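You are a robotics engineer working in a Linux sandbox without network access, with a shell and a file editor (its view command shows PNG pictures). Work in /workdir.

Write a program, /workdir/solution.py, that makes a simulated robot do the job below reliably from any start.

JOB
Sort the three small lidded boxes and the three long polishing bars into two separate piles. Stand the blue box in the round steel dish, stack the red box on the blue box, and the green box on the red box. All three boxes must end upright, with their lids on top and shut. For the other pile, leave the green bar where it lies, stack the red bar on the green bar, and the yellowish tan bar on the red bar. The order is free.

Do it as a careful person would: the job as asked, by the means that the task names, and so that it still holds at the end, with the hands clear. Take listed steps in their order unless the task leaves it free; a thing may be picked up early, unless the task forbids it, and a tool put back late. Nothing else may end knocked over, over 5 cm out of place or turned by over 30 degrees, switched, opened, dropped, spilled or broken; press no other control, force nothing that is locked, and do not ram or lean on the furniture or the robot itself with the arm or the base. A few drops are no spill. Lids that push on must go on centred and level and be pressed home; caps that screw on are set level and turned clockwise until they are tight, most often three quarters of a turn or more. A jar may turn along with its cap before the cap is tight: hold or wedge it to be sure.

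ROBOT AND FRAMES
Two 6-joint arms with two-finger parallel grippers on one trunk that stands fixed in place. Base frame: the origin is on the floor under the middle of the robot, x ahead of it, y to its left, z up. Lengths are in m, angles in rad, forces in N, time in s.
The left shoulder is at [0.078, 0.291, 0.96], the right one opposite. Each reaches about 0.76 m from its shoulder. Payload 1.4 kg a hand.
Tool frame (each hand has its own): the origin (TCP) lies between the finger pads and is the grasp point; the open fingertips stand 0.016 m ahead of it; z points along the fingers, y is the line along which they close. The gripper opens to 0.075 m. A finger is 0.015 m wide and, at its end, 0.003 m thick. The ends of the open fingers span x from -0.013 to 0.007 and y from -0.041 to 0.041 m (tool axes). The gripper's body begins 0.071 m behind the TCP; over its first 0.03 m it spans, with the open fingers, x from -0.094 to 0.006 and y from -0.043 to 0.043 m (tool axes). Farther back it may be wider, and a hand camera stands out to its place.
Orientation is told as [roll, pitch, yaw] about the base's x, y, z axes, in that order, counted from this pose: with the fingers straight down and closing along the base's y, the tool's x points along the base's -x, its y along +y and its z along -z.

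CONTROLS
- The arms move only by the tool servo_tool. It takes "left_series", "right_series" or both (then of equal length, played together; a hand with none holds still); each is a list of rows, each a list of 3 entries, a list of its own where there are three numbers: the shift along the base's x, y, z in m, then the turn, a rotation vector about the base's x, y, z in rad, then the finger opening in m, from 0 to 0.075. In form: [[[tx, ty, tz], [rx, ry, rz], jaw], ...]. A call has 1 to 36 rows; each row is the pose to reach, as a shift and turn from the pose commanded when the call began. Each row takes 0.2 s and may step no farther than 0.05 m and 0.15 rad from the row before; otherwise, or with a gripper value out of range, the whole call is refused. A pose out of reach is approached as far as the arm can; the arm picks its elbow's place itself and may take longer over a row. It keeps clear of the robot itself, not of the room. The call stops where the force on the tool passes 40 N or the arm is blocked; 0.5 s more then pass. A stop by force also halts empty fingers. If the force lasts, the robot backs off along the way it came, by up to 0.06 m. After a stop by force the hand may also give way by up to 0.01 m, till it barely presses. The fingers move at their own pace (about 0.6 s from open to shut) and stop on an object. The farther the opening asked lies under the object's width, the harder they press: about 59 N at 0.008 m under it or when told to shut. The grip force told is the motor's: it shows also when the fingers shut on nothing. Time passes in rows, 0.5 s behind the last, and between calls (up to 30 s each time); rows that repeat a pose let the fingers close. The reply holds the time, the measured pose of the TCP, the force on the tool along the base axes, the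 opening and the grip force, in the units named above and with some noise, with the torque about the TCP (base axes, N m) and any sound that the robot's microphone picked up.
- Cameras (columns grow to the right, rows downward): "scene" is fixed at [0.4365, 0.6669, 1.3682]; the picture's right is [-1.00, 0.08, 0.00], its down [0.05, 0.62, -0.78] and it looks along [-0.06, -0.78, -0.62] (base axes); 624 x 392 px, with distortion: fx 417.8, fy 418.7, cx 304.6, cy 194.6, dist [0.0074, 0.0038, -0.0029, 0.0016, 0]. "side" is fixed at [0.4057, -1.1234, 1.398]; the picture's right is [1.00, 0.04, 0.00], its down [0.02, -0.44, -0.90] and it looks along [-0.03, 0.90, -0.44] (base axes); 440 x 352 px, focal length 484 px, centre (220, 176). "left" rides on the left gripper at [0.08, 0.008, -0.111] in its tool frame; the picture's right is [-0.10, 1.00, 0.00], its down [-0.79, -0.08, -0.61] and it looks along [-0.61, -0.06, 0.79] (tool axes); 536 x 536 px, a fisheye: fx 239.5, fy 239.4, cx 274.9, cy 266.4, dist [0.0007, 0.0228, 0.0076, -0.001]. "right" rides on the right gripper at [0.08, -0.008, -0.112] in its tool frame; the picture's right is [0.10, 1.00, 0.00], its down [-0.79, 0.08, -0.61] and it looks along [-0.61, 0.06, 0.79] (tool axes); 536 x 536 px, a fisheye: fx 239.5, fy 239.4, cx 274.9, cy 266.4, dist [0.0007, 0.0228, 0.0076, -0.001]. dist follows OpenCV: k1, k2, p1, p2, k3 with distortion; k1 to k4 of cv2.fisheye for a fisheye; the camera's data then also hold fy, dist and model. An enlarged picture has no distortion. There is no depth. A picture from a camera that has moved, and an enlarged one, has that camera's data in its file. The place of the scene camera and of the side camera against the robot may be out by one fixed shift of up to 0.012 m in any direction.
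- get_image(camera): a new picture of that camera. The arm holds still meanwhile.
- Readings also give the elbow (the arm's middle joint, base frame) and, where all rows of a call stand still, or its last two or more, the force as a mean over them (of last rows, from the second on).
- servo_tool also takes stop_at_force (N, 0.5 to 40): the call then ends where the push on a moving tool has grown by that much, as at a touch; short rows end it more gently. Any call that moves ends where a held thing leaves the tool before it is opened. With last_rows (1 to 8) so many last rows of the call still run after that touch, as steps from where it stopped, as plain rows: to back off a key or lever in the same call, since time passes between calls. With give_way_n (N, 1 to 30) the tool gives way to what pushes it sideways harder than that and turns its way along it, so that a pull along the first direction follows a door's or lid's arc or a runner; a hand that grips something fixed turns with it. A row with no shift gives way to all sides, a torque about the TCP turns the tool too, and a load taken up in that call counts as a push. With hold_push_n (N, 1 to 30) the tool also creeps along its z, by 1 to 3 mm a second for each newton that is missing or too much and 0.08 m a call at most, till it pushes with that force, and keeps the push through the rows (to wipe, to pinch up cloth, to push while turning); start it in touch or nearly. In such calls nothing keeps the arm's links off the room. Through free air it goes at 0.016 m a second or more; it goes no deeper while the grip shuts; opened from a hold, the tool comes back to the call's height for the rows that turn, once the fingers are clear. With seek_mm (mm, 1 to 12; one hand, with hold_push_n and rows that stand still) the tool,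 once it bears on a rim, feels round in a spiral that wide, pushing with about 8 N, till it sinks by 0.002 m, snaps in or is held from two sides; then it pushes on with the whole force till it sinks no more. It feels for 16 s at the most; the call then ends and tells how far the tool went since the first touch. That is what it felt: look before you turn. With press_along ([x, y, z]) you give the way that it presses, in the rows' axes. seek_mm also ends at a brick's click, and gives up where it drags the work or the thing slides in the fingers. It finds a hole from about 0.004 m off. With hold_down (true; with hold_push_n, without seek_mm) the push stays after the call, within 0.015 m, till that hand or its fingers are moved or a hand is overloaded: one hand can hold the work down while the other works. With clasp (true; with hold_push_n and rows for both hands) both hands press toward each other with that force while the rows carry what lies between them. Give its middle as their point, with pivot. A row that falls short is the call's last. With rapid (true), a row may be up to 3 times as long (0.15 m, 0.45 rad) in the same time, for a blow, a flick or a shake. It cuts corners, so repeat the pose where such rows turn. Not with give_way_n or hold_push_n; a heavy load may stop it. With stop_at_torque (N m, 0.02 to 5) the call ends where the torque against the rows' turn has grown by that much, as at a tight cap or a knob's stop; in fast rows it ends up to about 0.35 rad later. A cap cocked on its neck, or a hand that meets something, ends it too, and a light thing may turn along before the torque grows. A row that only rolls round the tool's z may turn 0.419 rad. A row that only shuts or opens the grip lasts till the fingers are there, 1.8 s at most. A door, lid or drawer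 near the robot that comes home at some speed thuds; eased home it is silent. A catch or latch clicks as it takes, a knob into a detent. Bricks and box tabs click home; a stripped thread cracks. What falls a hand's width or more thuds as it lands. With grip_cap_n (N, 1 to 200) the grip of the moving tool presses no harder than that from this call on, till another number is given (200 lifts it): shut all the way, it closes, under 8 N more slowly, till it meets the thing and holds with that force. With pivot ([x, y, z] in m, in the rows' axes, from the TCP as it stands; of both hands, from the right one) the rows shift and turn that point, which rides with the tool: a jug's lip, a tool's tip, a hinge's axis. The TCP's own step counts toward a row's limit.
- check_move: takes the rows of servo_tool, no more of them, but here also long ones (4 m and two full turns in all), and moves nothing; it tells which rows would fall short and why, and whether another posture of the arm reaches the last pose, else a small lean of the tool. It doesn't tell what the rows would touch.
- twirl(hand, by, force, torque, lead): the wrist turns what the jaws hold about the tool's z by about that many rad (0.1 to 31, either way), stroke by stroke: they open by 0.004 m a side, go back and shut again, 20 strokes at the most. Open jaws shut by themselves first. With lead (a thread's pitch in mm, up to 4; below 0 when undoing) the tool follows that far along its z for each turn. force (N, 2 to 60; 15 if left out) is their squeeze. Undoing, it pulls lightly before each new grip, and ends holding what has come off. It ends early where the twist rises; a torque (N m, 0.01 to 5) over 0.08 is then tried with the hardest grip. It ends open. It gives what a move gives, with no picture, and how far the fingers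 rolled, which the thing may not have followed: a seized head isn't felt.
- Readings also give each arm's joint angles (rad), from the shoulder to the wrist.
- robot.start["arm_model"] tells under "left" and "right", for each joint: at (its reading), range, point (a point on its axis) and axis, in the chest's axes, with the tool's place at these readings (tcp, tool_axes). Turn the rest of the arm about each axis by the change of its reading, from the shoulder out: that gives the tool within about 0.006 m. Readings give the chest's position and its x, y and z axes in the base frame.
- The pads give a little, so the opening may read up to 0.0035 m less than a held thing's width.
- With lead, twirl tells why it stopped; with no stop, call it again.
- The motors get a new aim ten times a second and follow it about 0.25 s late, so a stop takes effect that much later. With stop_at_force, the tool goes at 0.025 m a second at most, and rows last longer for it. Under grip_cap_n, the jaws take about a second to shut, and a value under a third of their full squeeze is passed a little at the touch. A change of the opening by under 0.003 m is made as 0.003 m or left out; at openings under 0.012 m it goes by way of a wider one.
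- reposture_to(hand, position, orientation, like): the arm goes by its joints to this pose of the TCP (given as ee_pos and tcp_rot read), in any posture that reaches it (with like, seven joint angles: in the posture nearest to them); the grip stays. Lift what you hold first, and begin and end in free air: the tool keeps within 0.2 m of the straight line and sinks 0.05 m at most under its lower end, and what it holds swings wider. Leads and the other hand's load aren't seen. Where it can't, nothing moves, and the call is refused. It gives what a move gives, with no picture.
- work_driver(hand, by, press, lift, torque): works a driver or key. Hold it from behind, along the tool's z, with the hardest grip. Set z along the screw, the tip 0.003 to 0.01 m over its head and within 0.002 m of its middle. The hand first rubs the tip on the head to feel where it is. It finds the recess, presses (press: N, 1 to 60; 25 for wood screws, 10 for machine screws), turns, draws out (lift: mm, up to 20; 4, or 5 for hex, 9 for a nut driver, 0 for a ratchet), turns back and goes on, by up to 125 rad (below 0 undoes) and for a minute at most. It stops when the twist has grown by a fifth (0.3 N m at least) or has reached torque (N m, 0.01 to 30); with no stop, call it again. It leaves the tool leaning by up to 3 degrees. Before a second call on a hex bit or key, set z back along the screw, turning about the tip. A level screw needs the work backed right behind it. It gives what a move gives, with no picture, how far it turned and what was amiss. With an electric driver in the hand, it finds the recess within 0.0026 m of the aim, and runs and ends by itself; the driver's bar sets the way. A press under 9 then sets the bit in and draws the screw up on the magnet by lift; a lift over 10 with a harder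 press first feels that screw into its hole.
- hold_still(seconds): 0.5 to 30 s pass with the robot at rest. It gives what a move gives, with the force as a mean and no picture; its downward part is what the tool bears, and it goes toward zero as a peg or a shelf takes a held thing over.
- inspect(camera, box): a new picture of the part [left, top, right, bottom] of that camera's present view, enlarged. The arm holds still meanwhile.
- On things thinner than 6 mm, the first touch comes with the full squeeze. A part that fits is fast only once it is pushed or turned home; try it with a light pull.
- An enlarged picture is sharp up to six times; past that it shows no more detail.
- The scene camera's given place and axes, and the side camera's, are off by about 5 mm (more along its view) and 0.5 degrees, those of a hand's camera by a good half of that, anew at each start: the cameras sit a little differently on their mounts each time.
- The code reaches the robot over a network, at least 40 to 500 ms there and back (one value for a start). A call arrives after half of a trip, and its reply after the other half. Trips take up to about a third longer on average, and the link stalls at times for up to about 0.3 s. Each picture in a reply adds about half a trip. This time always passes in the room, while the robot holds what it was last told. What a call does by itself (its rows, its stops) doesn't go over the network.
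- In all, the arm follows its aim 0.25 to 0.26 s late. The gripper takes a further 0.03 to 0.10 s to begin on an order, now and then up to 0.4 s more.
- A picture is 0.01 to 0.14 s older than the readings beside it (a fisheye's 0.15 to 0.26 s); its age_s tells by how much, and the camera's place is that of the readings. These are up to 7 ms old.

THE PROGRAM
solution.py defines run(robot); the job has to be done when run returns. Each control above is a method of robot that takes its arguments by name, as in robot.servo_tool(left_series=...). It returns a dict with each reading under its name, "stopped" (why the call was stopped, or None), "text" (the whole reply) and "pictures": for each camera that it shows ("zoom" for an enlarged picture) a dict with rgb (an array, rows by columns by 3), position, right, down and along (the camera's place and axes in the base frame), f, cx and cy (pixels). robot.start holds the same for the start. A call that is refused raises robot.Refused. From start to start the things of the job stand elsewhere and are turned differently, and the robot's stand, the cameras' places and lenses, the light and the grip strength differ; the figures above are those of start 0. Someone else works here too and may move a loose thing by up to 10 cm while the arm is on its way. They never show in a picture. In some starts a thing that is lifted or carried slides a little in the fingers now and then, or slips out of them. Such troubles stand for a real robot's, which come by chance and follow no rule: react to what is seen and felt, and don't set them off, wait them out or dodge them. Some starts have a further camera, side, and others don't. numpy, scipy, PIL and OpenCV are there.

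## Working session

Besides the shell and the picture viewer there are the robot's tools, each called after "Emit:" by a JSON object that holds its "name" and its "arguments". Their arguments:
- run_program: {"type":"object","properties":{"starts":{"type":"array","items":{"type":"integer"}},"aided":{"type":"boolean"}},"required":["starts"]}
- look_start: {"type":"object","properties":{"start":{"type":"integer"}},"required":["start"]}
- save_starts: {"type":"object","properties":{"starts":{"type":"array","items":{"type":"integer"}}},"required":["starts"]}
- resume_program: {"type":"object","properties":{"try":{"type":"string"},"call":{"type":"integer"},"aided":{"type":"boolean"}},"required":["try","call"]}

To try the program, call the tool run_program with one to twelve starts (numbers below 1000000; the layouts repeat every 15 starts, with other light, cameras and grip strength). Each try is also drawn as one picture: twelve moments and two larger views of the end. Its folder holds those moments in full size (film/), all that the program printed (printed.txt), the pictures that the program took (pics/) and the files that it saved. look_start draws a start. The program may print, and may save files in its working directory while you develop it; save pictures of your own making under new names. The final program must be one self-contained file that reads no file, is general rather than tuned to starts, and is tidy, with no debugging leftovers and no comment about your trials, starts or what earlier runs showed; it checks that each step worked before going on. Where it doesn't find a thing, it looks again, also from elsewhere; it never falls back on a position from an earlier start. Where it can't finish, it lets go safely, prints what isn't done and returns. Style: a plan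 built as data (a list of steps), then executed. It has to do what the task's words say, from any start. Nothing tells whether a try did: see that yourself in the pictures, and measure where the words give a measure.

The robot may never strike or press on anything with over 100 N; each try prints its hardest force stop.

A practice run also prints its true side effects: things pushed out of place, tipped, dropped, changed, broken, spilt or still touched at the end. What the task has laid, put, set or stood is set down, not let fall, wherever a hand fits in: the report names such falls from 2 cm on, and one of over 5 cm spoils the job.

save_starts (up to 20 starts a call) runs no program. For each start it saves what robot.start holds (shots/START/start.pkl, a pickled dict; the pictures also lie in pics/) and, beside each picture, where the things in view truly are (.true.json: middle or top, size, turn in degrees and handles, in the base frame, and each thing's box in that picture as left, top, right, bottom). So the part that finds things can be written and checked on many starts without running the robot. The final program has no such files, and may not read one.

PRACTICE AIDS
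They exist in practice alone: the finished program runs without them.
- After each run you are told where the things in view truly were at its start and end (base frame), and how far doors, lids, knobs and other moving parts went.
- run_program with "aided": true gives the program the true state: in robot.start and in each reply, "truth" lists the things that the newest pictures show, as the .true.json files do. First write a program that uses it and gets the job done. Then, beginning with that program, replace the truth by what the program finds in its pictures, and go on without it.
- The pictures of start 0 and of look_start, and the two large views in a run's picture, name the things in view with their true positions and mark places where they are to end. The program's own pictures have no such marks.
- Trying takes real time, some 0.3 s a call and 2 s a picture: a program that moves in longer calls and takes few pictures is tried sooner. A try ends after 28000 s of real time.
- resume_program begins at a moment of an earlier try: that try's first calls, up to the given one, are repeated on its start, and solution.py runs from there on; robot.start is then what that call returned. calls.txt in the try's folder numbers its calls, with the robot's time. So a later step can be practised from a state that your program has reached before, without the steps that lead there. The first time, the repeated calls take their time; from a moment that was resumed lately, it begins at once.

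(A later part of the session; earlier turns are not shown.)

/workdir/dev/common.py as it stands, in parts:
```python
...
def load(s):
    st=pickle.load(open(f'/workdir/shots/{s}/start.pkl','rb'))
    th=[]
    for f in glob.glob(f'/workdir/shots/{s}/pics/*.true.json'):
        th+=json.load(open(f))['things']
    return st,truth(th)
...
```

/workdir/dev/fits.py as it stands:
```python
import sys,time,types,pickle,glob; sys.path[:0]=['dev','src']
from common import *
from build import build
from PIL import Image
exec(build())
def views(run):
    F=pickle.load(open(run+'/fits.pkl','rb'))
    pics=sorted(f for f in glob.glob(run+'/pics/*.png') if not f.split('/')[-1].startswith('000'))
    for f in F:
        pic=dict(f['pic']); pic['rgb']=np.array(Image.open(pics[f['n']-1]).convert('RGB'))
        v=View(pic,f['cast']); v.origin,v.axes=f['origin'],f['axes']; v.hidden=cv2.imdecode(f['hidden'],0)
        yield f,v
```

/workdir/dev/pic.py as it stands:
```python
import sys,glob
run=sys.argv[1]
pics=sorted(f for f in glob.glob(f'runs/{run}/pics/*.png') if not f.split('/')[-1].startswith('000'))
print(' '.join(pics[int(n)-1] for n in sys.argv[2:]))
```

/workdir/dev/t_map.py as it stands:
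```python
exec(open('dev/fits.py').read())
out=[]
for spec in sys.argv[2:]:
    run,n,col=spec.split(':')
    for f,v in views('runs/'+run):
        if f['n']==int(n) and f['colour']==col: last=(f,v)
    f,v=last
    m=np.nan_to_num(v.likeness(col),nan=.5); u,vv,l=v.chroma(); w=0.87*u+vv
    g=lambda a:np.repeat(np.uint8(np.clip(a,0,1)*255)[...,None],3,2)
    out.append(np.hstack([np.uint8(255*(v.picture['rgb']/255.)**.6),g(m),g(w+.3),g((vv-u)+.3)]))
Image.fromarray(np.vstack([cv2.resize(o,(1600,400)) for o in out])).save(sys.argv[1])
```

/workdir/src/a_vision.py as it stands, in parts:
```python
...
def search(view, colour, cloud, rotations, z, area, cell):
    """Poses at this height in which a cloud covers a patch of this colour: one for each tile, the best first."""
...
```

Emit:
{"name": "run_program", "arguments": {"starts": [47,48,49,50,51,52,53,54], "aided": true}}

```text
start 47: the program ran to its end; ended at 385 s after 222 calls; force stops 0; side effects: none; picture: runs/020_start47/film.png
truly, at the start (base frame, m): ring box middle [0.353, -0.036, 0.77], turned 162.0 degrees; steel parts dish middle [0.53, 0.04, 0.781], turned 90.0 degrees; ring box middle [0.409, 0.093, 0.77], turned 162.0 degrees; blue ring box lid middle [0.353, -0.036, 0.791], turned to -0.0 degrees (shut 0.0, open 95.0); ring box middle [0.525, 0.289, 0.77], turned 178.0 degrees; red ring box lid middle [0.409, 0.093, 0.791], turned to -0.0 degrees (shut 0.0, open 95.0); red rouge bar middle [0.384, -0.229, 0.772], turned 25.0 degrees; green compound bar middle [0.509, -0.168, 0.772], turned 117.0 degrees; new tan compound bar middle [0.473, -0.282, 0.772], turned 163.0 degrees; green ring box lid middle [0.525, 0.289, 0.791], turned to -0.0 degrees (shut 0.0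, open 95.0); motor cord middle [0.641, -0.462, 0.782]
truly, at the end (base frame, m): ring box middle [0.53, 0.038, 0.784], turned 120.0 degrees; steel parts dish middle [0.53, 0.04, 0.781], turned 90.0 degrees; ring box middle [0.531, 0.038, 0.821], turned -149.0 degrees; blue ring box lid middle [0.531, 0.038, 0.805], turned to -0.0 degrees (shut 0.0, open 95.0); ring box middle [0.531, 0.036, 0.858], turned -150.0 degrees; red ring box lid middle [0.531, 0.038, 0.842], turned to -0.0 degrees (shut 0.0, open 95.0); red rouge bar middle [0.508, -0.169, 0.796], turned 117.0 degrees; green compound bar middle [0.509, -0.168, 0.772], turned 117.0 degrees; new tan compound bar middle [0.504, -0.17, 0.82], turned 117.0 degrees
truly, parts that move: blue ring box lid turns from 0 (shut) to 95 (open) degrees: -0 at the start, -0 to -0 on the way, -0 at the end; red ring box lid turns from 0 (shut) to 95 (open) degrees: -0 at the start, -0 to -0 on the way, -0 at the end; green ring box lid turns from 0 (shut) to 95 (open) degrees: -0 at the start, -0 to -0 on the way, -0 at the end
test: let fall ('red bar', 'lift')
Stacking the red bar: the red bar is not between the fingers.
clock 384.9 pictures 78 real 281

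start 48: the program ran to its end; ended at 363 s after 221 calls; force stops 0; side effects: none; picture: runs/020_start48/film.png
truly, at the start (base frame, m): ring box middle [0.351, -0.023, 0.77], turned -112.0 degrees; steel parts dish middle [0.525, 0.04, 0.781], turned -94.0 degrees; ring box middle [0.392, 0.164, 0.77], turned 86.0 degrees; blue ring box lid middle [0.351, -0.023, 0.791], turned to -0.0 degrees (shut 0.0, open 95.0); ring box middle [0.445, 0.251, 0.77], turned -109.0 degrees; red ring box lid middle [0.392, 0.164, 0.791], turned to -0.0 degrees (shut 0.0, open 95.0); red rouge bar middle [0.354, -0.12, 0.772], turned 100.0 degrees; green compound bar middle [0.505, -0.142, 0.772], turned 63.0 degrees; new tan compound bar middle [0.461, -0.314, 0.772], turned -31.0 degrees; green ring box lid middle [0.445, 0.251, 0.791], turned to -0.0 degrees (shut 0.0, open 95.0); mid-size patterned cast silver ring middle [0.62, 0.278, 0.77], turned 174.0 degrees; casting dish middle [0.635, 0.3, 0.769], turned 94.0 degrees; red polishing mop middle [0.715, 0.106, 0.769], turned 90.0 degrees
truly, at the end (base frame, m): ring box middle [0.527, 0.038, 0.784], turned -44.0 degrees; steel parts dish middle [0.525, 0.04, 0.781], turned -94.0 degrees; ring box middle [0.529, 0.038, 0.821], turned 45.0 degrees; blue ring box lid middle [0.527, 0.038, 0.805], turned to -0.0 degrees (shut 0.0, open 95.0); ring box middle [0.53, 0.037, 0.858], turned -136.0 degrees; red ring box lid middle [0.529, 0.038, 0.842], turned to -0.0 degrees (shut 0.0, open 95.0); red rouge bar middle [0.505, -0.143, 0.796], turned 62.0 degrees; green compound bar middle [0.505, -0.142, 0.772], turned 63.0 degrees; new tan compound bar middle [0.507, -0.144, 0.82], turned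 -117.0 degrees
truly, parts that move: blue ring box lid turns from 0 (shut) to 95 (open) degrees: -0 at the start, -0 to -0 on the way, -0 at the end; red ring box lid turns from 0 (shut) to 95 (open) degrees: -0 at the start, -0 to -0 on the way, -0 at the end; green ring box lid turns from 0 (shut) to 95 (open) degrees: -0 at the start, -0 to 0.1 on the way, -0 at the end; sanding spindle turns from 0 (shut) to 360 (open) degrees: 0 at the start, 0 to 0 on the way, 0 at the end
test: let fall ('tan bar', 'hover')
clock 362.8 pictures 76 real 278

start 49: the program ran to its end; ended at 383 s after 242 calls; force stops 0; side effects: none; picture: runs/020_start49/film.png
truly, at the start (base frame, m): ring box middle [0.343, 0.034, 0.77], turned -59.0 degrees; steel parts dish middle [0.53, 0.125, 0.781], turned -3.0 degrees; ring box middle [0.391, 0.153, 0.77], turned -82.0 degrees; blue ring box lid middle [0.343, 0.034, 0.791], turned to -0.0 degrees (shut 0.0, open 95.0); ring box middle [0.508, 0.266, 0.77], turned 18.0 degrees; red ring box lid middle [0.391, 0.153, 0.791], turned to -0.0 degrees (shut 0.0, open 95.0); red rouge bar middle [0.38, -0.05, 0.772], turned 90.0 degrees; green compound bar middle [0.538, -0.053, 0.772], turned -67.0 degrees; new tan compound bar middle [0.355, -0.115, 0.772], turned 111.0 degrees; green ring box lid middle [0.508, 0.266, 0.791], turned to -0.0 degrees (shut 0.0, open 95.0); mid-size patterned cast silver ring middle [0.62, 0.328, 0.77], turned 174.0 degrees
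truly, at the end (base frame, m): ring box middle [0.53, 0.126, 0.784], turned -92.0 degrees; steel parts dish middle [0.53, 0.125, 0.781], turned -3.0 degrees; ring box middle [0.533, 0.128, 0.821], turned -92.0 degrees; blue ring box lid middle [0.53, 0.126, 0.805], turned to -0.0 degrees (shut 0.0, open 95.0); ring box middle [0.533, 0.128, 0.858], turned 88.0 degrees; red ring box lid middle [0.532, 0.128, 0.842], turned to -0.0 degrees (shut 0.0, open 95.0); red rouge bar middle [0.537, -0.055, 0.796], turned 113.0 degrees; green compound bar middle [0.538, -0.053, 0.772], turned -67.0 degrees; new tan compound bar middle [0.539, -0.054, 0.82], turned 113.0 degrees
truly, parts that move: blue ring box lid turns from 0 (shut) to 95 (open) degrees: -0 at the start, -0 to -0 on the way, -0 at the end; red ring box lid turns from 0 (shut) to 95 (open) degrees: -0 at the start, -0 to -0 on the way, -0 at the end; green ring box lid turns from 0 (shut) to 95 (open) degrees: -0 at the start, -0 to -0 on the way, -0 at the end; outlet switch turns from -12 (shut) to 12 (open) degrees: 12 at the start, 12 to 12 on the way, 12 at the end; sanding spindle turns from 0 (shut) to 360 (open) degrees: 0 at the start, 0 to 0 on the way, 0 at the end
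test: let fall ('blue box', 'travel')
Stacking the blue box: the blue box is not between the fingers.
clock 382.5 pictures 85 real 307

start 50: the program ran to its end; ended at 301 s after 202 calls; force stops 0; side effects: ring box was dropped, not set down; ring box was let fall 6 cm into its place; picture: runs/020_start50/film.png
truly, at the start (base frame, m): ring box middle [0.379, 0.008, 0.77], turned -111.0 degrees; steel parts dish middle [0.559, 0.042, 0.781], turned -90.0 degrees; ring box middle [0.416, 0.13, 0.77], turned -48.0 degrees; blue ring box lid middle [0.379, 0.008, 0.791], turned to -0.0 degrees (shut 0.0, open 95.0); ring box middle [0.558, 0.195, 0.77], turned 19.0 degrees; red ring box lid middle [0.416, 0.13, 0.791], turned to -0.0 degrees (shut 0.0, open 95.0); red rouge bar middle [0.421, -0.121, 0.772], turned -51.0 degrees; green compound bar middle [0.55, -0.194, 0.772], turned 102.0 degrees; new tan compound bar middle [0.422, -0.297, 0.772], turned 31.0 degrees; green ring box lid middle [0.558, 0.195, 0.791], turned to -0.0 degrees (shut 0.0, open 95.0); mid-size patterned cast silver ring middle [0.67, 0.278, 0.77], turned 174.0 degrees; small cast silver signet ring middle [0.666, 0.316, 0.768], turned -119.0 degrees; casting dish middle [0.685, 0.3, 0.769], turned 94.0 degrees; small narrow plain cast silver ring middle [0.704, 0.268, 0.768], turned -27.0 degrees; mid-size cast silver signet ring middle [0.703, 0.301, 0.769], turned 40.0 degrees; large wide plain cast silver ring middle [0.698, 0.333, 0.769], turned 107.0 degrees
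truly, at the end (base frame, m): ring box middle [0.555, 0.034, 0.784], turned -116.0 degrees; steel parts dish middle [0.559, 0.042, 0.781], turned -90.0 degrees; ring box middle [0.56, 0.033, 0.821], turned -116.0 degrees; blue ring box lid middle [0.555, 0.035, 0.805], turned to -0.0 degrees (shut 0.0, open 95.0); ring box middle [0.562, 0.03, 0.858], turned 64.0 degrees; red ring box lid middle [0.56, 0.033, 0.842], turned to -0.0 degrees (shut 0.0, open 95.0); red rouge bar middle [0.549, -0.194, 0.796], turned -79.0 degrees; green compound bar middle [0.55, -0.194, 0.772], turned 102.0 degrees; new tan compound bar middle [0.544, -0.196, 0.82], turned 101.0 degrees
truly, parts that move: blue ring box lid turns from 0 (shut) to 95 (open) degrees: -0 at the start, -0 to -0 on the way, -0 at the end; red ring box lid turns from 0 (shut) to 95 (open) degrees: -0 at the start, -0 to -0 on the way, -0 at the end; green ring box lid turns from 0 (shut) to 95 (open) degrees: -0 at the start, -0 to -0 on the way, -0 at the end; sanding spindle turns from 0 (shut) to 360 (open) degrees: 0 at the start, 0 to 0 on the way, 0 at the end
test: let fall ('blue box', 'lookout')
Stacking the blue box: the blue box is not between the fingers.
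clock 300.4 pictures 74 real 259

start 51: the program ran to its end; ended at 400 s after 244 calls; force stops 0; side effects: none; picture: runs/020_start51/film.png
truly, at the start (base frame, m): ring box middle [0.289, 0.074, 0.77], turned -1.0 degrees; steel parts dish middle [0.448, 0.087, 0.781], turned -137.0 degrees; ring box middle [0.334, 0.256, 0.77], turned -54.0 degrees; blue ring box lid middle [0.289, 0.074, 0.791], turned to -0.0 degrees (shut 0.0, open 95.0); ring box middle [0.447, 0.272, 0.77], turned 116.0 degrees; red ring box lid middle [0.334, 0.256, 0.791], turned to -0.0 degrees (shut 0.0, open 95.0); red rouge bar middle [0.42, -0.126, 0.772], turned 127.0 degrees; green compound bar middle [0.498, -0.048, 0.772], turned -89.0 degrees; new tan compound bar middle [0.288, -0.227, 0.772], turned 53.0 degrees; green ring box lid middle [0.447, 0.272, 0.791], turned to -0.0 degrees (shut 0.0, open 95.0); mid-size patterned cast silver ring middle [0.57, 0.328, 0.77], turned 174.0 degrees; small cast silver signet ring middle [0.566, 0.366, 0.768], turned -119.0 degrees; small narrow plain cast silver ring middle [0.604, 0.318, 0.768], turned -27.0 degrees; casting dish middle [0.585, 0.35, 0.769], turned 94.0 degrees; mid-size cast silver signet ring middle [0.603, 0.351, 0.769], turned 40.0 degrees; large wide plain cast silver ring middle [0.598, 0.383, 0.769], turned 107.0 degrees
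truly, at the end (base frame, m): ring box middle [0.45, 0.09, 0.784], turned 0.0 degrees; steel parts dish middle [0.448, 0.087, 0.781], turned -137.0 degrees; ring box middle [0.453, 0.092, 0.821], turned -90.0 degrees; blue ring box lid middle [0.45, 0.089, 0.805], turned to -0.0 degrees (shut 0.0, open 95.0); ring box middle [0.454, 0.091, 0.858], turned 89.0 degrees; red ring box lid middle [0.453, 0.092, 0.842], turned to -0.0 degrees (shut 0.0, open 95.0); red rouge bar middle [0.496, -0.048, 0.796], turned 91.0 degrees; green compound bar middle [0.498, -0.048, 0.772], turned -89.0 degrees; new tan compound bar middle [0.498, -0.047, 0.82], turned 90.0 degrees
truly, parts that move: blue ring box lid turns from 0 (shut) to 95 (open) degrees: -0 at the start, -0 to 0.2 on the way, -0 at the end; red ring box lid turns from 0 (shut) to 95 (open) degrees: -0 at the start, -0 to -0 on the way, -0 at the end; green ring box lid turns from 0 (shut) to 95 (open) degrees: -0 at the start, -0 to 0.2 on the way, -0 at the end; outlet switch turns from -12 (shut) to 12 (open) degrees: 12 at the start, 12 to 12 on the way, 12 at the end; sanding spindle turns from 0 (shut) to 360 (open) degrees: 0 at the start, 0 to 0 on the way, 0 at the end
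test: let fall ('red box', 'travel')
Stacking the red box: the red box is not between the fingers.
clock 399.3 pictures 81 real 307

start 52: the program ran to its end; ended at 310 s after 208 calls; force stops 0; side effects: none; picture: runs/020_start52/film.png
truly, at the start (base frame, m): ring box middle [0.296, 0.013, 0.77], turned -96.0 degrees; steel parts dish middle [0.473, 0.057, 0.781], turned -89.0 degrees; ring box middle [0.336, 0.184, 0.77], turned 127.0 degrees; blue ring box lid middle [0.296, 0.013, 0.791], turned to -0.0 degrees (shut 0.0, open 95.0); ring box middle [0.379, 0.268, 0.77], turned 84.0 degrees; red ring box lid middle [0.336, 0.184, 0.791], turned to -0.0 degrees (shut 0.0, open 95.0); red rouge bar middle [0.354, -0.118, 0.772], turned 110.0 degrees; green compound bar middle [0.475, -0.12, 0.772], turned -29.0 degrees; new tan compound bar middle [0.424, -0.235, 0.772], turned -81.0 degrees; green ring box lid middle [0.379, 0.268, 0.791], turned to -0.0 degrees (shut 0.0, open 95.0); mid-size patterned cast silver ring middle [0.57, 0.278, 0.77], turned 174.0 degrees; small cast silver signet ring middle [0.566, 0.316, 0.768], turned -119.0 degrees; casting dish middle [0.585, 0.3, 0.769], turned 94.0 degrees; small narrow plain cast silver ring middle [0.604, 0.268, 0.768], turned -27.0 degrees; mid-size cast silver signet ring middle [0.603, 0.301, 0.769], turned 40.0 degrees; large wide plain cast silver ring middle [0.598, 0.333, 0.769], turned 107.0 degrees
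truly, at the end (base frame, m): ring box middle [0.474, 0.058, 0.784], turned -90.0 degrees; steel parts dish middle [0.473, 0.057, 0.781], turned -89.0 degrees; ring box middle [0.478, 0.06, 0.821], turned 91.0 degrees; blue ring box lid middle [0.473, 0.058, 0.805], turned to -0.0 degrees (shut 0.0, open 95.0); ring box middle [0.479, 0.059, 0.858], turned 92.0 degrees; red ring box lid middle [0.479, 0.06, 0.842], turned to -0.0 degrees (shut 0.0, open 95.0); red rouge bar middle [0.475, -0.12, 0.796], turned 151.0 degrees; green compound bar middle [0.475, -0.12, 0.772], turned -29.0 degrees; new tan compound bar middle [0.476, -0.119, 0.82], turned -29.0 degrees
truly, parts that move: blue ring box lid turns from 0 (shut) to 95 (open) degrees: -0 at the start, -0 to -0 on the way, -0 at the end; red ring box lid turns from 0 (shut) to 95 (open) degrees: -0 at the start, -0 to -0 on the way, -0 at the end; green ring box lid turns from 0 (shut) to 95 (open) degrees: -0 at the start, -0 to 0.1 on the way, -0 at the end; sanding spindle turns from 0 (shut) to 360 (open) degrees: 0 at the start, 0 to 0 on the way, 0 at the end; outlet switch turns from -12 (shut) to 12 (open) degrees: 12 at the start, 12 to 12 on the way, 12 at the end
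Stacking the blue box: lost sight of the blue box.
test: let fall ('red box', 'hover')
clock 309.8 pictures 73 real 254

start 53: the program ran to its end; ended at 392 s after 196 calls; force stops 0; side effects: none; picture: runs/020_start53/film.png
truly, at the start (base frame, m): ring box middle [0.401, -0.015, 0.77], turned 67.0 degrees; steel parts dish middle [0.582, 0.019, 0.781], turned -3.0 degrees; ring box middle [0.456, 0.153, 0.77], turned -23.0 degrees; blue ring box lid middle [0.401, -0.015, 0.791], turned to -0.0 degrees (shut 0.0, open 95.0); ring box middle [0.507, 0.316, 0.77], turned -53.0 degrees; red ring box lid middle [0.456, 0.153, 0.791], turned to -0.0 degrees (shut 0.0, open 95.0); red rouge bar middle [0.43, -0.1, 0.772], turned 90.0 degrees; green compound bar middle [0.554, -0.21, 0.772], turned 31.0 degrees; new tan compound bar middle [0.407, -0.192, 0.772], turned -68.0 degrees; green ring box lid middle [0.507, 0.316, 0.791], turned to -0.0 degrees (shut 0.0, open 95.0)
truly, at the end (base frame, m): ring box middle [0.582, 0.019, 0.784], turned 78.0 degrees; steel parts dish middle [0.582, 0.019, 0.781], turned -3.0 degrees; ring box middle [0.455, 0.154, 0.77], turned -23.0 degrees; blue ring box lid middle [0.583, 0.019, 0.805], turned to -0.0 degrees (shut 0.0, open 95.0); ring box middle [0.507, 0.316, 0.77], turned -53.0 degrees; red ring box lid middle [0.455, 0.153, 0.791], turned to -0.0 degrees (shut 0.0, open 95.0); red rouge bar middle [0.555, -0.211, 0.796], turned 31.0 degrees; green compound bar middle [0.554, -0.21, 0.772], turned 31.0 degrees; new tan compound bar middle [0.56, -0.213, 0.82], turned -150.0 degrees
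truly, parts that move: blue ring box lid turns from 0 (shut) to 95 (open) degrees: -0 at the start, -0 to 1.1 on the way, -0 at the end; red ring box lid turns from 0 (shut) to 95 (open) degrees: -0 at the start, -0 to -0 on the way, -0 at the end; green ring box lid turns from 0 (shut) to 95 (open) degrees: -0 at the start, -0 to -0 on the way, -0 at the end; sanding spindle turns from 0 (shut) to 360 (open) degrees: 0 at the start, 0 to 0 on the way, 0 at the end; table drawer slides from 0 (shut) to 330 (open) mm: 92 at the start, 92 to 92 on the way, 92 at the end; outlet switch turns from -12 (shut) to 12 (open) degrees: 12 at the start, 12 to 12 on the way, 12 at the end
Stacking the red box: the red box cannot be set on the blue box as it is held.
Stacking the red box: no hand can take the red box to the blue box.
Stacking the red box: no hand can take the red box to the blue box.
Stacking the red box: no hand can take the red box to the blue box.
Stacking the red box: no hand can take the red box to the blue box.
Stacking the red box: no hand can take the red box to the blue box.
Stacking the red box: no hand can take the red box to the blue box.
Stacking the red box: no hand can take the red box to the blue box.
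Not done: the red box is not known to stand well on the blue box.
Not done: the green box is not known to stand well on the red box.
clock 391.4 pictures 63 real 352

start 54: the program ran to its end; ended at 401 s after 241 calls; force stops 0; side effects: none; picture: runs/020_start54/film.png
truly, at the start (base frame, m): ring box middle [0.297, -0.115, 0.77], turned -86.0 degrees; steel parts dish middle [0.48, -0.01, 0.781], turned 90.0 degrees; ring box middle [0.353, 0.029, 0.77], turned 90.0 degrees; blue ring box lid middle [0.297, -0.115, 0.791], turned to -0.0 degrees (shut 0.0, open 95.0); ring box middle [0.411, 0.218, 0.77], turned -140.0 degrees; red ring box lid middle [0.353, 0.029, 0.791], turned to -0.0 degrees (shut 0.0, open 95.0); red rouge bar middle [0.296, -0.225, 0.772], turned 150.0 degrees; green compound bar middle [0.48, -0.216, 0.772], turned -110.0 degrees; new tan compound bar middle [0.307, -0.383, 0.772], turned 55.0 degrees; green ring box lid middle [0.411, 0.218, 0.791], turned to -0.0 degrees (shut 0.0, open 95.0); mid-size patterned cast silver ring middle [0.57, 0.228, 0.77], turned 174.0 degrees; small cast silver signet ring middle [0.566, 0.266, 0.768], turned -119.0 degrees; motor cord middle [0.591, -0.512, 0.782]; casting dish middle [0.585, 0.25, 0.769], turned 94.0 degrees; small narrow plain cast silver ring middle [0.604, 0.218, 0.768], turned -27.0 degrees; mid-size cast silver signet ring middle [0.603, 0.251, 0.769], turned 40.0 degrees
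truly, at the end (base frame, m): ring box middle [0.485, -0.009, 0.784], turned -166.0 degrees; steel parts dish middle [0.48, -0.01, 0.781], turned 90.0 degrees; ring box middle [0.488, -0.007, 0.821], turned 103.0 degrees; blue ring box lid middle [0.485, -0.009, 0.805], turned to -0.0 degrees (shut 0.0, open 95.0); ring box middle [0.486, -0.009, 0.858], turned -76.0 degrees; red ring box lid middle [0.488, -0.006, 0.842], turned to -0.0 degrees (shut 0.0, open 95.0); red rouge bar middle [0.48, -0.218, 0.796], turned 69.0 degrees; green compound bar middle [0.48, -0.216, 0.772], turned -110.0 degrees; new tan compound bar middle [0.477, -0.219, 0.82], turned 69.0 degrees
truly, parts that move: blue ring box lid turns from 0 (shut) to 95 (open) degrees: -0 at the start, -0 to 0.1 on the way, -0 at the end; red ring box lid turns from 0 (shut) to 95 (open) degrees: -0 at the start, -0 to -0 on the way, -0 at the end; green ring box lid turns from 0 (shut) to 95 (open) degrees: -0 at the start, -0 to -0 on the way, -0 at the end; sanding spindle turns from 0 (shut) to 360 (open) degrees: 0 at the start, 0 to 0 on the way, 0 at the end
test: let fall ('tan bar', 'travel')
Stacking the tan bar: the tan bar is not between the fingers.
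clock 400.1 pictures 82 real 303
```

```bash
cd /workdir; rm src/z_inject.py.bak 2>/dev/null; mv src/z_inject.py dev/z_inject.py; grep -v neighbour runs/020_start53/log.txt | sed -n '/grasp/,$p' | sed -n '/measure dish/,$p' | grep -v "hold\|off" | cut -c1-165 | head -48; grep camera runs/020_start53/log.txt; python -c "
import pickle,numpy as np
for s in (8,23,38,53):
    st=pickle.load(open(f'shots/{s}/start.pkl','rb')); m=st['arm_model']; print(s,st['chest position'],np.round(m['left']['point'][0],4),np.round(m['right']['point'][0],4))
print(np.round(m['left']['range'],2))"
```

```text
[148 #31] measure dish [0.5807 0.0207] yaw 0 q 0.71 share 1.00 lean [ 1.8  0.9 -0.8] sag -6.0 err [-1.3  1.7  0. ] yaw 0.0
[148 #31] travel right [ 0.407 -0.014  0.866] merit 0.000 cruise 0.870
[155 #32] locate blue box [((0.96), ([ 0.401, -0.011]))]
[155 #33] measure blue box [ 0.4005 -0.0107] yaw 66 q 0.99 share 1.00 lean [ 1.7  0.4 -0.7] sag -2.7 err [-0.5  4.3  0. ] yaw -0.7
[155 #33] grasp right pitch 40 cost 0.46 clasp -0.62 [0.013 1.573]
[155 #33] travel right [ 0.397 -0.009  0.866] merit 0.000 cruise 0.868
[164 #34] locate blue box [((0.98), ([ 0.4  , -0.011]))]
[164 #35] measure blue box [ 0.4018 -0.0127] yaw 66 q 1.00 share 1.00 lean [ 2.  -1.7 -1. ] sag -1.0 err [0.8 2.3 0. ] yaw -0.9
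[164 #35] grasp left pitch 40 cost 0.40 clasp -3.62 [0.003 0.037]
[164 #35] travel right [ 0.132 -0.56   0.97 ] merit 0.000 cruise 0.918
[178 #35] travel left [ 0.398 -0.011  0.866] merit 0.000 cruise 0.919
[190 #36] locate blue box [((0.98), ([ 0.399, -0.031])), ((0.35), ([ 0.434, -0.062]))]
[190 #37] measure blue box [ 0.3967 -0.0287] yaw 64 q 1.00 share 1.00 lean [-0.7  2.1  0.6] sag -10.4 err [ -4.3 -13.7   0. ] yaw -2.6
[190 #37] grasp left pitch 40 cost 0.40 clasp -6.62 [0.02  0.053]
[197 #38] measure blue box [ 0.3979 -0.0284] yaw 65 q 1.00 share 1.00 lean [-0.7  1.8  0.6] sag -11.0 err [ -3.1 -13.4   0. ] yaw -2.1
[200 #39] measure blue box [ 0.3977 -0.0277] yaw 65 q 0.95 share 1.00 lean [-0.6  0.8  0.5] sag -9.3 err [ -3.3 -12.7   0. ] yaw -2.1
[205 #40] travel left [0.581 0.004 0.861] merit 0.000 cruise 0.859
[217 #44] locate dish [((0.58), ([0.584, 0.011])), ((0.57), ([0.584, 0.011])), ((0.23), ([ 0.69 , -0.091]))]
[217 #45] measure dish [0.5809 0.0103] yaw 0 q 0.67 share 0.82 lean [ 0.1  2.6 -0.2] sag -12.7 err [-1.1 -8.7  0. ] yaw 0.0
[224 #46] measure dish [0.5804 0.0114] yaw 0 q 0.65 share 0.80 lean [ 0.1  2.7 -0.1] sag -11.9 err [-1.6 -7.6  0. ] yaw 0.0
[228 #46]   touch -4.0000000000000036 [ 0.9 -2.6 -0.5] [-6.0, 4.0, 1.8] 
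[241 #46]   touch -4.0000000000000036 [ 1.  -2.9  0.3] [0.0, -0.4, 2.8] 
[245 #47] placed blue box [2.3 3.6]
[245 #47] measure blue box [0.5827 0.0078] yaw 76 q 0.74 share 1.00 lean [-0.9  2.7  0.6] sag -10.6 err [  0.2 -11.2   0. ] yaw -2.2
[245 #47] travel left [0.455 0.137 0.866] merit 0.000 cruise 0.862
[251 #48] locate red box [((0.95), ([0.458, 0.15 ]))]
[251 #49] measure red box [0.4566 0.1481] yaw 64 q 1.00 share 1.00 lean [ 0.5  3.8 -0.6] sag -10.8 err [ 0.6 -4.9  0. ] yaw -3.1
[251 #49] grasp left pitch 40 cost 0.23 clasp 0.65 [0.007 1.581]
[251 #49] travel left [0.455 0.145 0.866] merit 0.000 cruise 0.866
[261 #50] locate red box [((0.84), ([0.448, 0.134]))]
[261 #51] measure red box [0.4493 0.1445] yaw 65 q 1.00 share 1.00 lean [-0.9 -1.6  0.6] sag -0.0 err [-6.7 -8.5  0. ] yaw -1.9
[261 #51] grasp left pitch 40 cost 0.29 clasp 3.65 [0.013 0.102]
[268 #52] measure red box [0.4516 0.1462] yaw 65 q 1.00 share 1.00 lean [-1.  -2.6  0.7] sag -0.2 err [-4.4 -6.8  0. ] yaw -1.6
[273 #53] measure red box [0.4514 0.1456] yaw 65 q 1.00 share 1.00 lean [-1.  -2.9  0.7] sag -0.1 err [-4.6 -7.4  0. ] yaw -2.0
[276 #54] measure red box [0.4517 0.1457] yaw 65 q 1.00 share 1.00 lean [-1.2 -3.4  0.8] sag 1.2 err [-4.3 -7.3  0. ] yaw -2.4
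[280 #55] travel left [0.591 0.052 0.876] merit 0.000 cruise 0.868
[293 #58] locate blue box [((0.26), ([ 0.615, -0.004]))]
[293 #59] measure blue box [ 0.6238 -0.0023] yaw 73 q 0.57 share 0.96 lean [-1.5 -3.8  1.1] sag 5.5 err [ 41.3 -21.3   0. ] yaw -5.2
[293 #59] TROUBLE the red box cannot be set on the blue box as it is held
[293 #59] travel left [0.45  0.143 0.842] merit 0.000 cruise 0.902
[321 #59] TROUBLE no hand can take the red box to the blue box
[321 #59] TROUBLE no hand can take the red box to the blue box
[321 #59] TROUBLE no hand can take the red box to the blue box
[321 #59] TROUBLE no hand can take the red box to the blue box
[321 #59] TROUBLE no hand can take the red box to the blue box
[321 #59] TROUBLE no hand can take the red box to the blue box
[321 #59] TROUBLE no hand can take the red box to the blue box
[321 #59] travel left [0.132 0.56  0.97 ] merit 0.000 cruise 0.912
[18 #1] camera left [[7.0, -37.1, 4.8], [7.0, 38.3, 4.6]] [-0.  -0.6  5.1]
[18 #2] camera right [[7.0, -43.1, 21.0], [7.0, 40.7, 20.6]] [-7.3  1.9  2.2]
8 [0.0001, 0.0002, 0.9599] [ 0.06    0.3    -0.0409] [ 0.06   -0.3    -0.0409]
23 [0.0001, 0.0, 0.9599] [ 0.06    0.3    -0.0409] [ 0.06   -0.3    -0.0409]
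38 [-0.0, 0.0001, 0.9599] [ 0.06    0.3    -0.0409] [ 0.06   -0.3    -0.0409]
53 [0.0001, 0.0001, 0.9599] [ 0.06    0.3    -0.0409] [ 0.06   -0.3    -0.0409]
[[-2.58  3.02]
 [-1.54  2.06]
 [ 0.    0.  ]
 [ 0.03  3.05]
 [-1.54  1.54]
 [ 0.03  3.11]
 [-2.06  2.06]]
```

```bash
cd /workdir; python dev/t_map.py view/m2.png 020_start53:59:blue 020_start53:47:blue; python - <<'E'
from PIL import Image; import glob,subprocess
a=Image.open('/workdir/view/m2.png')
fs=sorted(glob.glob('/workdir/runs/020_start53/fit_059_*blue*'))[-1:]+sorted(glob.glob('/workdir/runs/020_start53/fit_047_*blue*'))[-1:]
p=subprocess.check_output(['python','dev/pic.py','020_start53','58'],cwd='/workdir').decode().split()[0]
im=Image.new('RGB',(1600,1200)); im.paste(a,(0,0))
for i,f in enumerate(fs+['/workdir/'+p if not p.startswith('/') else p]): im.paste(Image.open(f).convert('RGB').resize((400,400)),(400*i,800))
im.save('/workdir/view/m2.png')
E
```

```text
(no output)
```

View /workdir/view/m2.png

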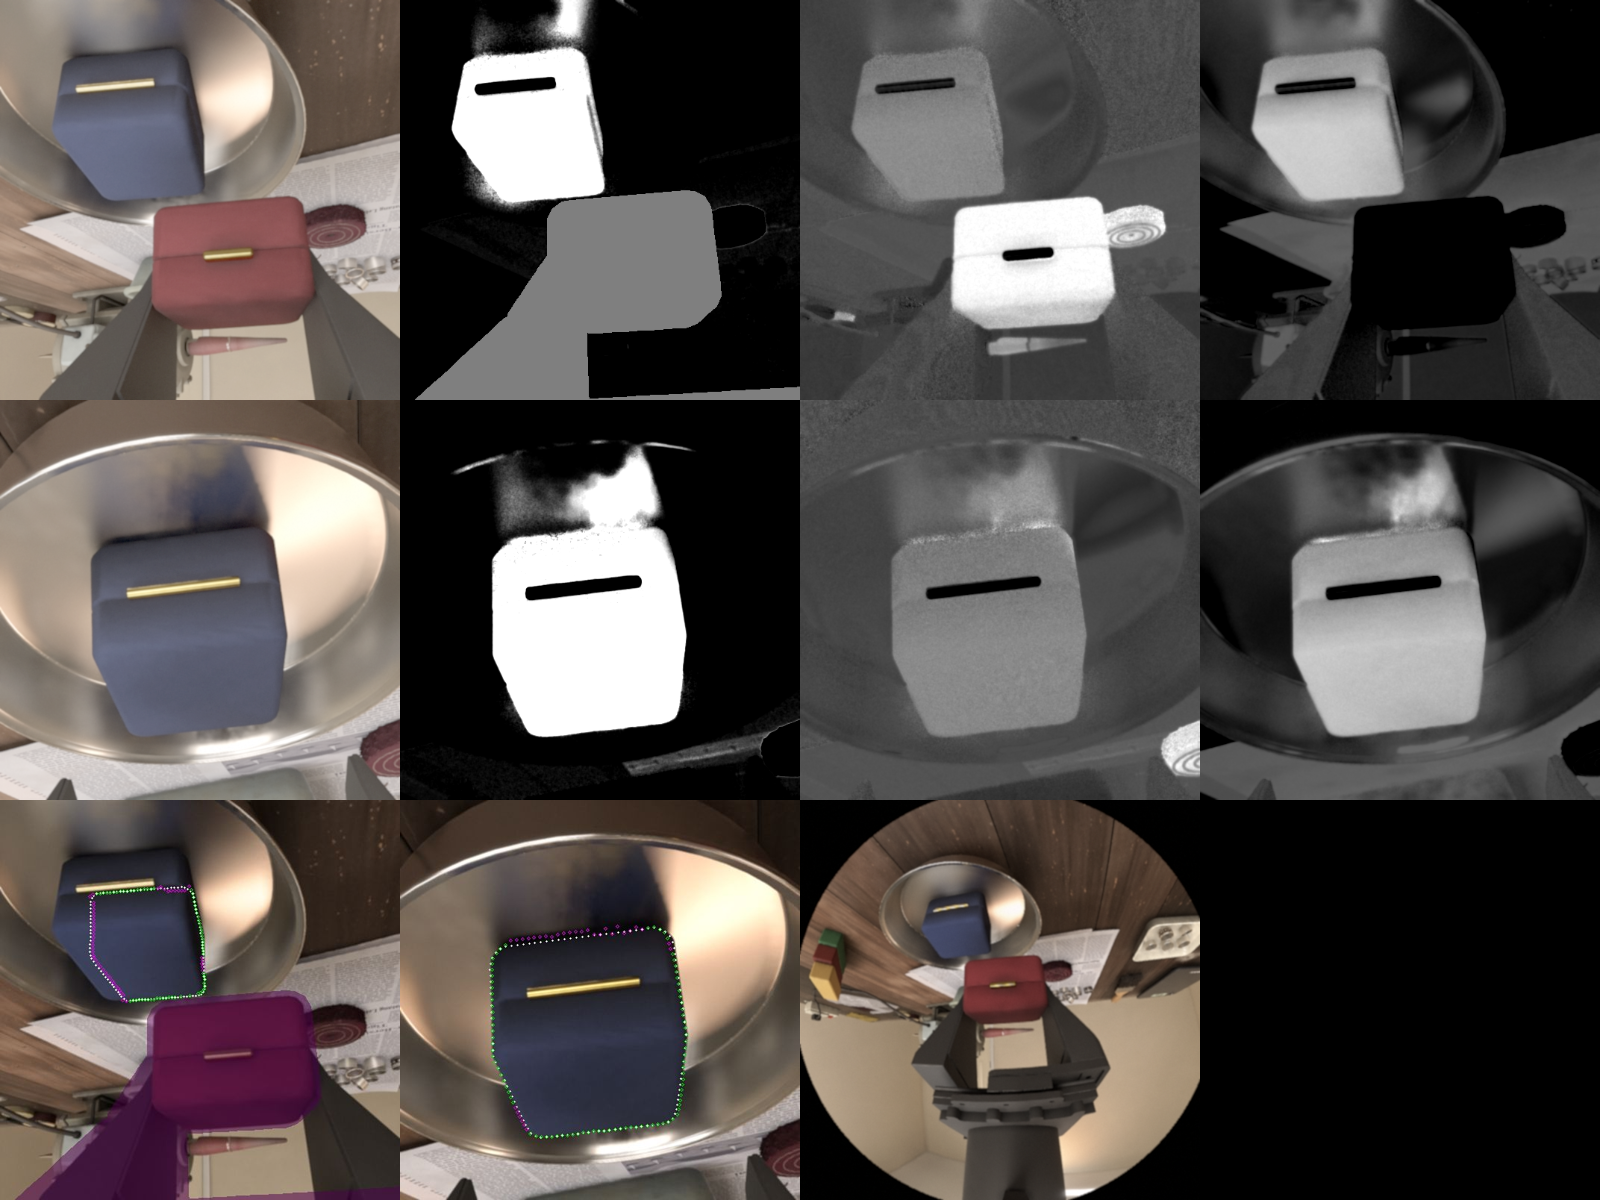

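```bash
cd /workdir; cat > dev/t_lean.py <<'E'
import re,sys,glob,numpy as np
D=[];Z=[];M=[]
for f in sorted(sum((glob.glob(f'runs/{p}*/log.txt') for p in sys.argv[1:]),[])):
    hist={'left':[],'right':[]}; arm=None; loc=False
    for l in open(f):
        m=re.search(r'travel (\w+)',l)
        if m: arm=m.group(1)
        if ' locate ' in l: loc=True
        m=re.search(r'measure .* lean \[(.*?)\] sag (\S+)',l)
        if m:
            v=np.array([float(x) for x in m.group(1).split()]+[float(m.group(2))]); h=hist[arm]
            if loc and h: D.append(v-h[-1]); M.append(v-np.mean(h,0))
            Z.append(v); h.append(v); loc=False
for n,A in (('jump',D),('abs',Z),('from mean',M)):
    A=np.array(A); print(n,len(A),'mean',A.mean(0).round(1),'sd',A.std(0).round(1),'min',A.min(0).round(1),'max',A.max(0).round(1),'tilt99/max',np.percentile(np.linalg.norm(A[:,:3],axis=1),[99,100]).round(1))
E
python dev/t_lean.py 018 019 020
```

```text
jump 418 mean [ 0.   0.1 -0.  -0.2] sd [1.3 1.6 0.7 2.8] min [ -4.2  -5.6  -3.5 -10.1] max [ 4.3  5.3  3.6 10.8] tilt99/max [5.6 5.9]
abs 1201 mean [-0.2 -0.6  0.2 -0.1] sd [1.5 1.9 0.8 4. ] min [ -5.1  -5.7  -3.4 -15.3] max [3.4 4.8 2.2 9.9] tilt99/max [4.9 5.8]
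from mean 418 mean [-0.1 -0.2  0.  -0.2] sd [1.2 1.3 0.7 2.9] min [-4.6 -5.2 -4.  -8.1] max [ 4.3  4.6  2.3 12.4] tilt99/max [4.8 5.9]
```

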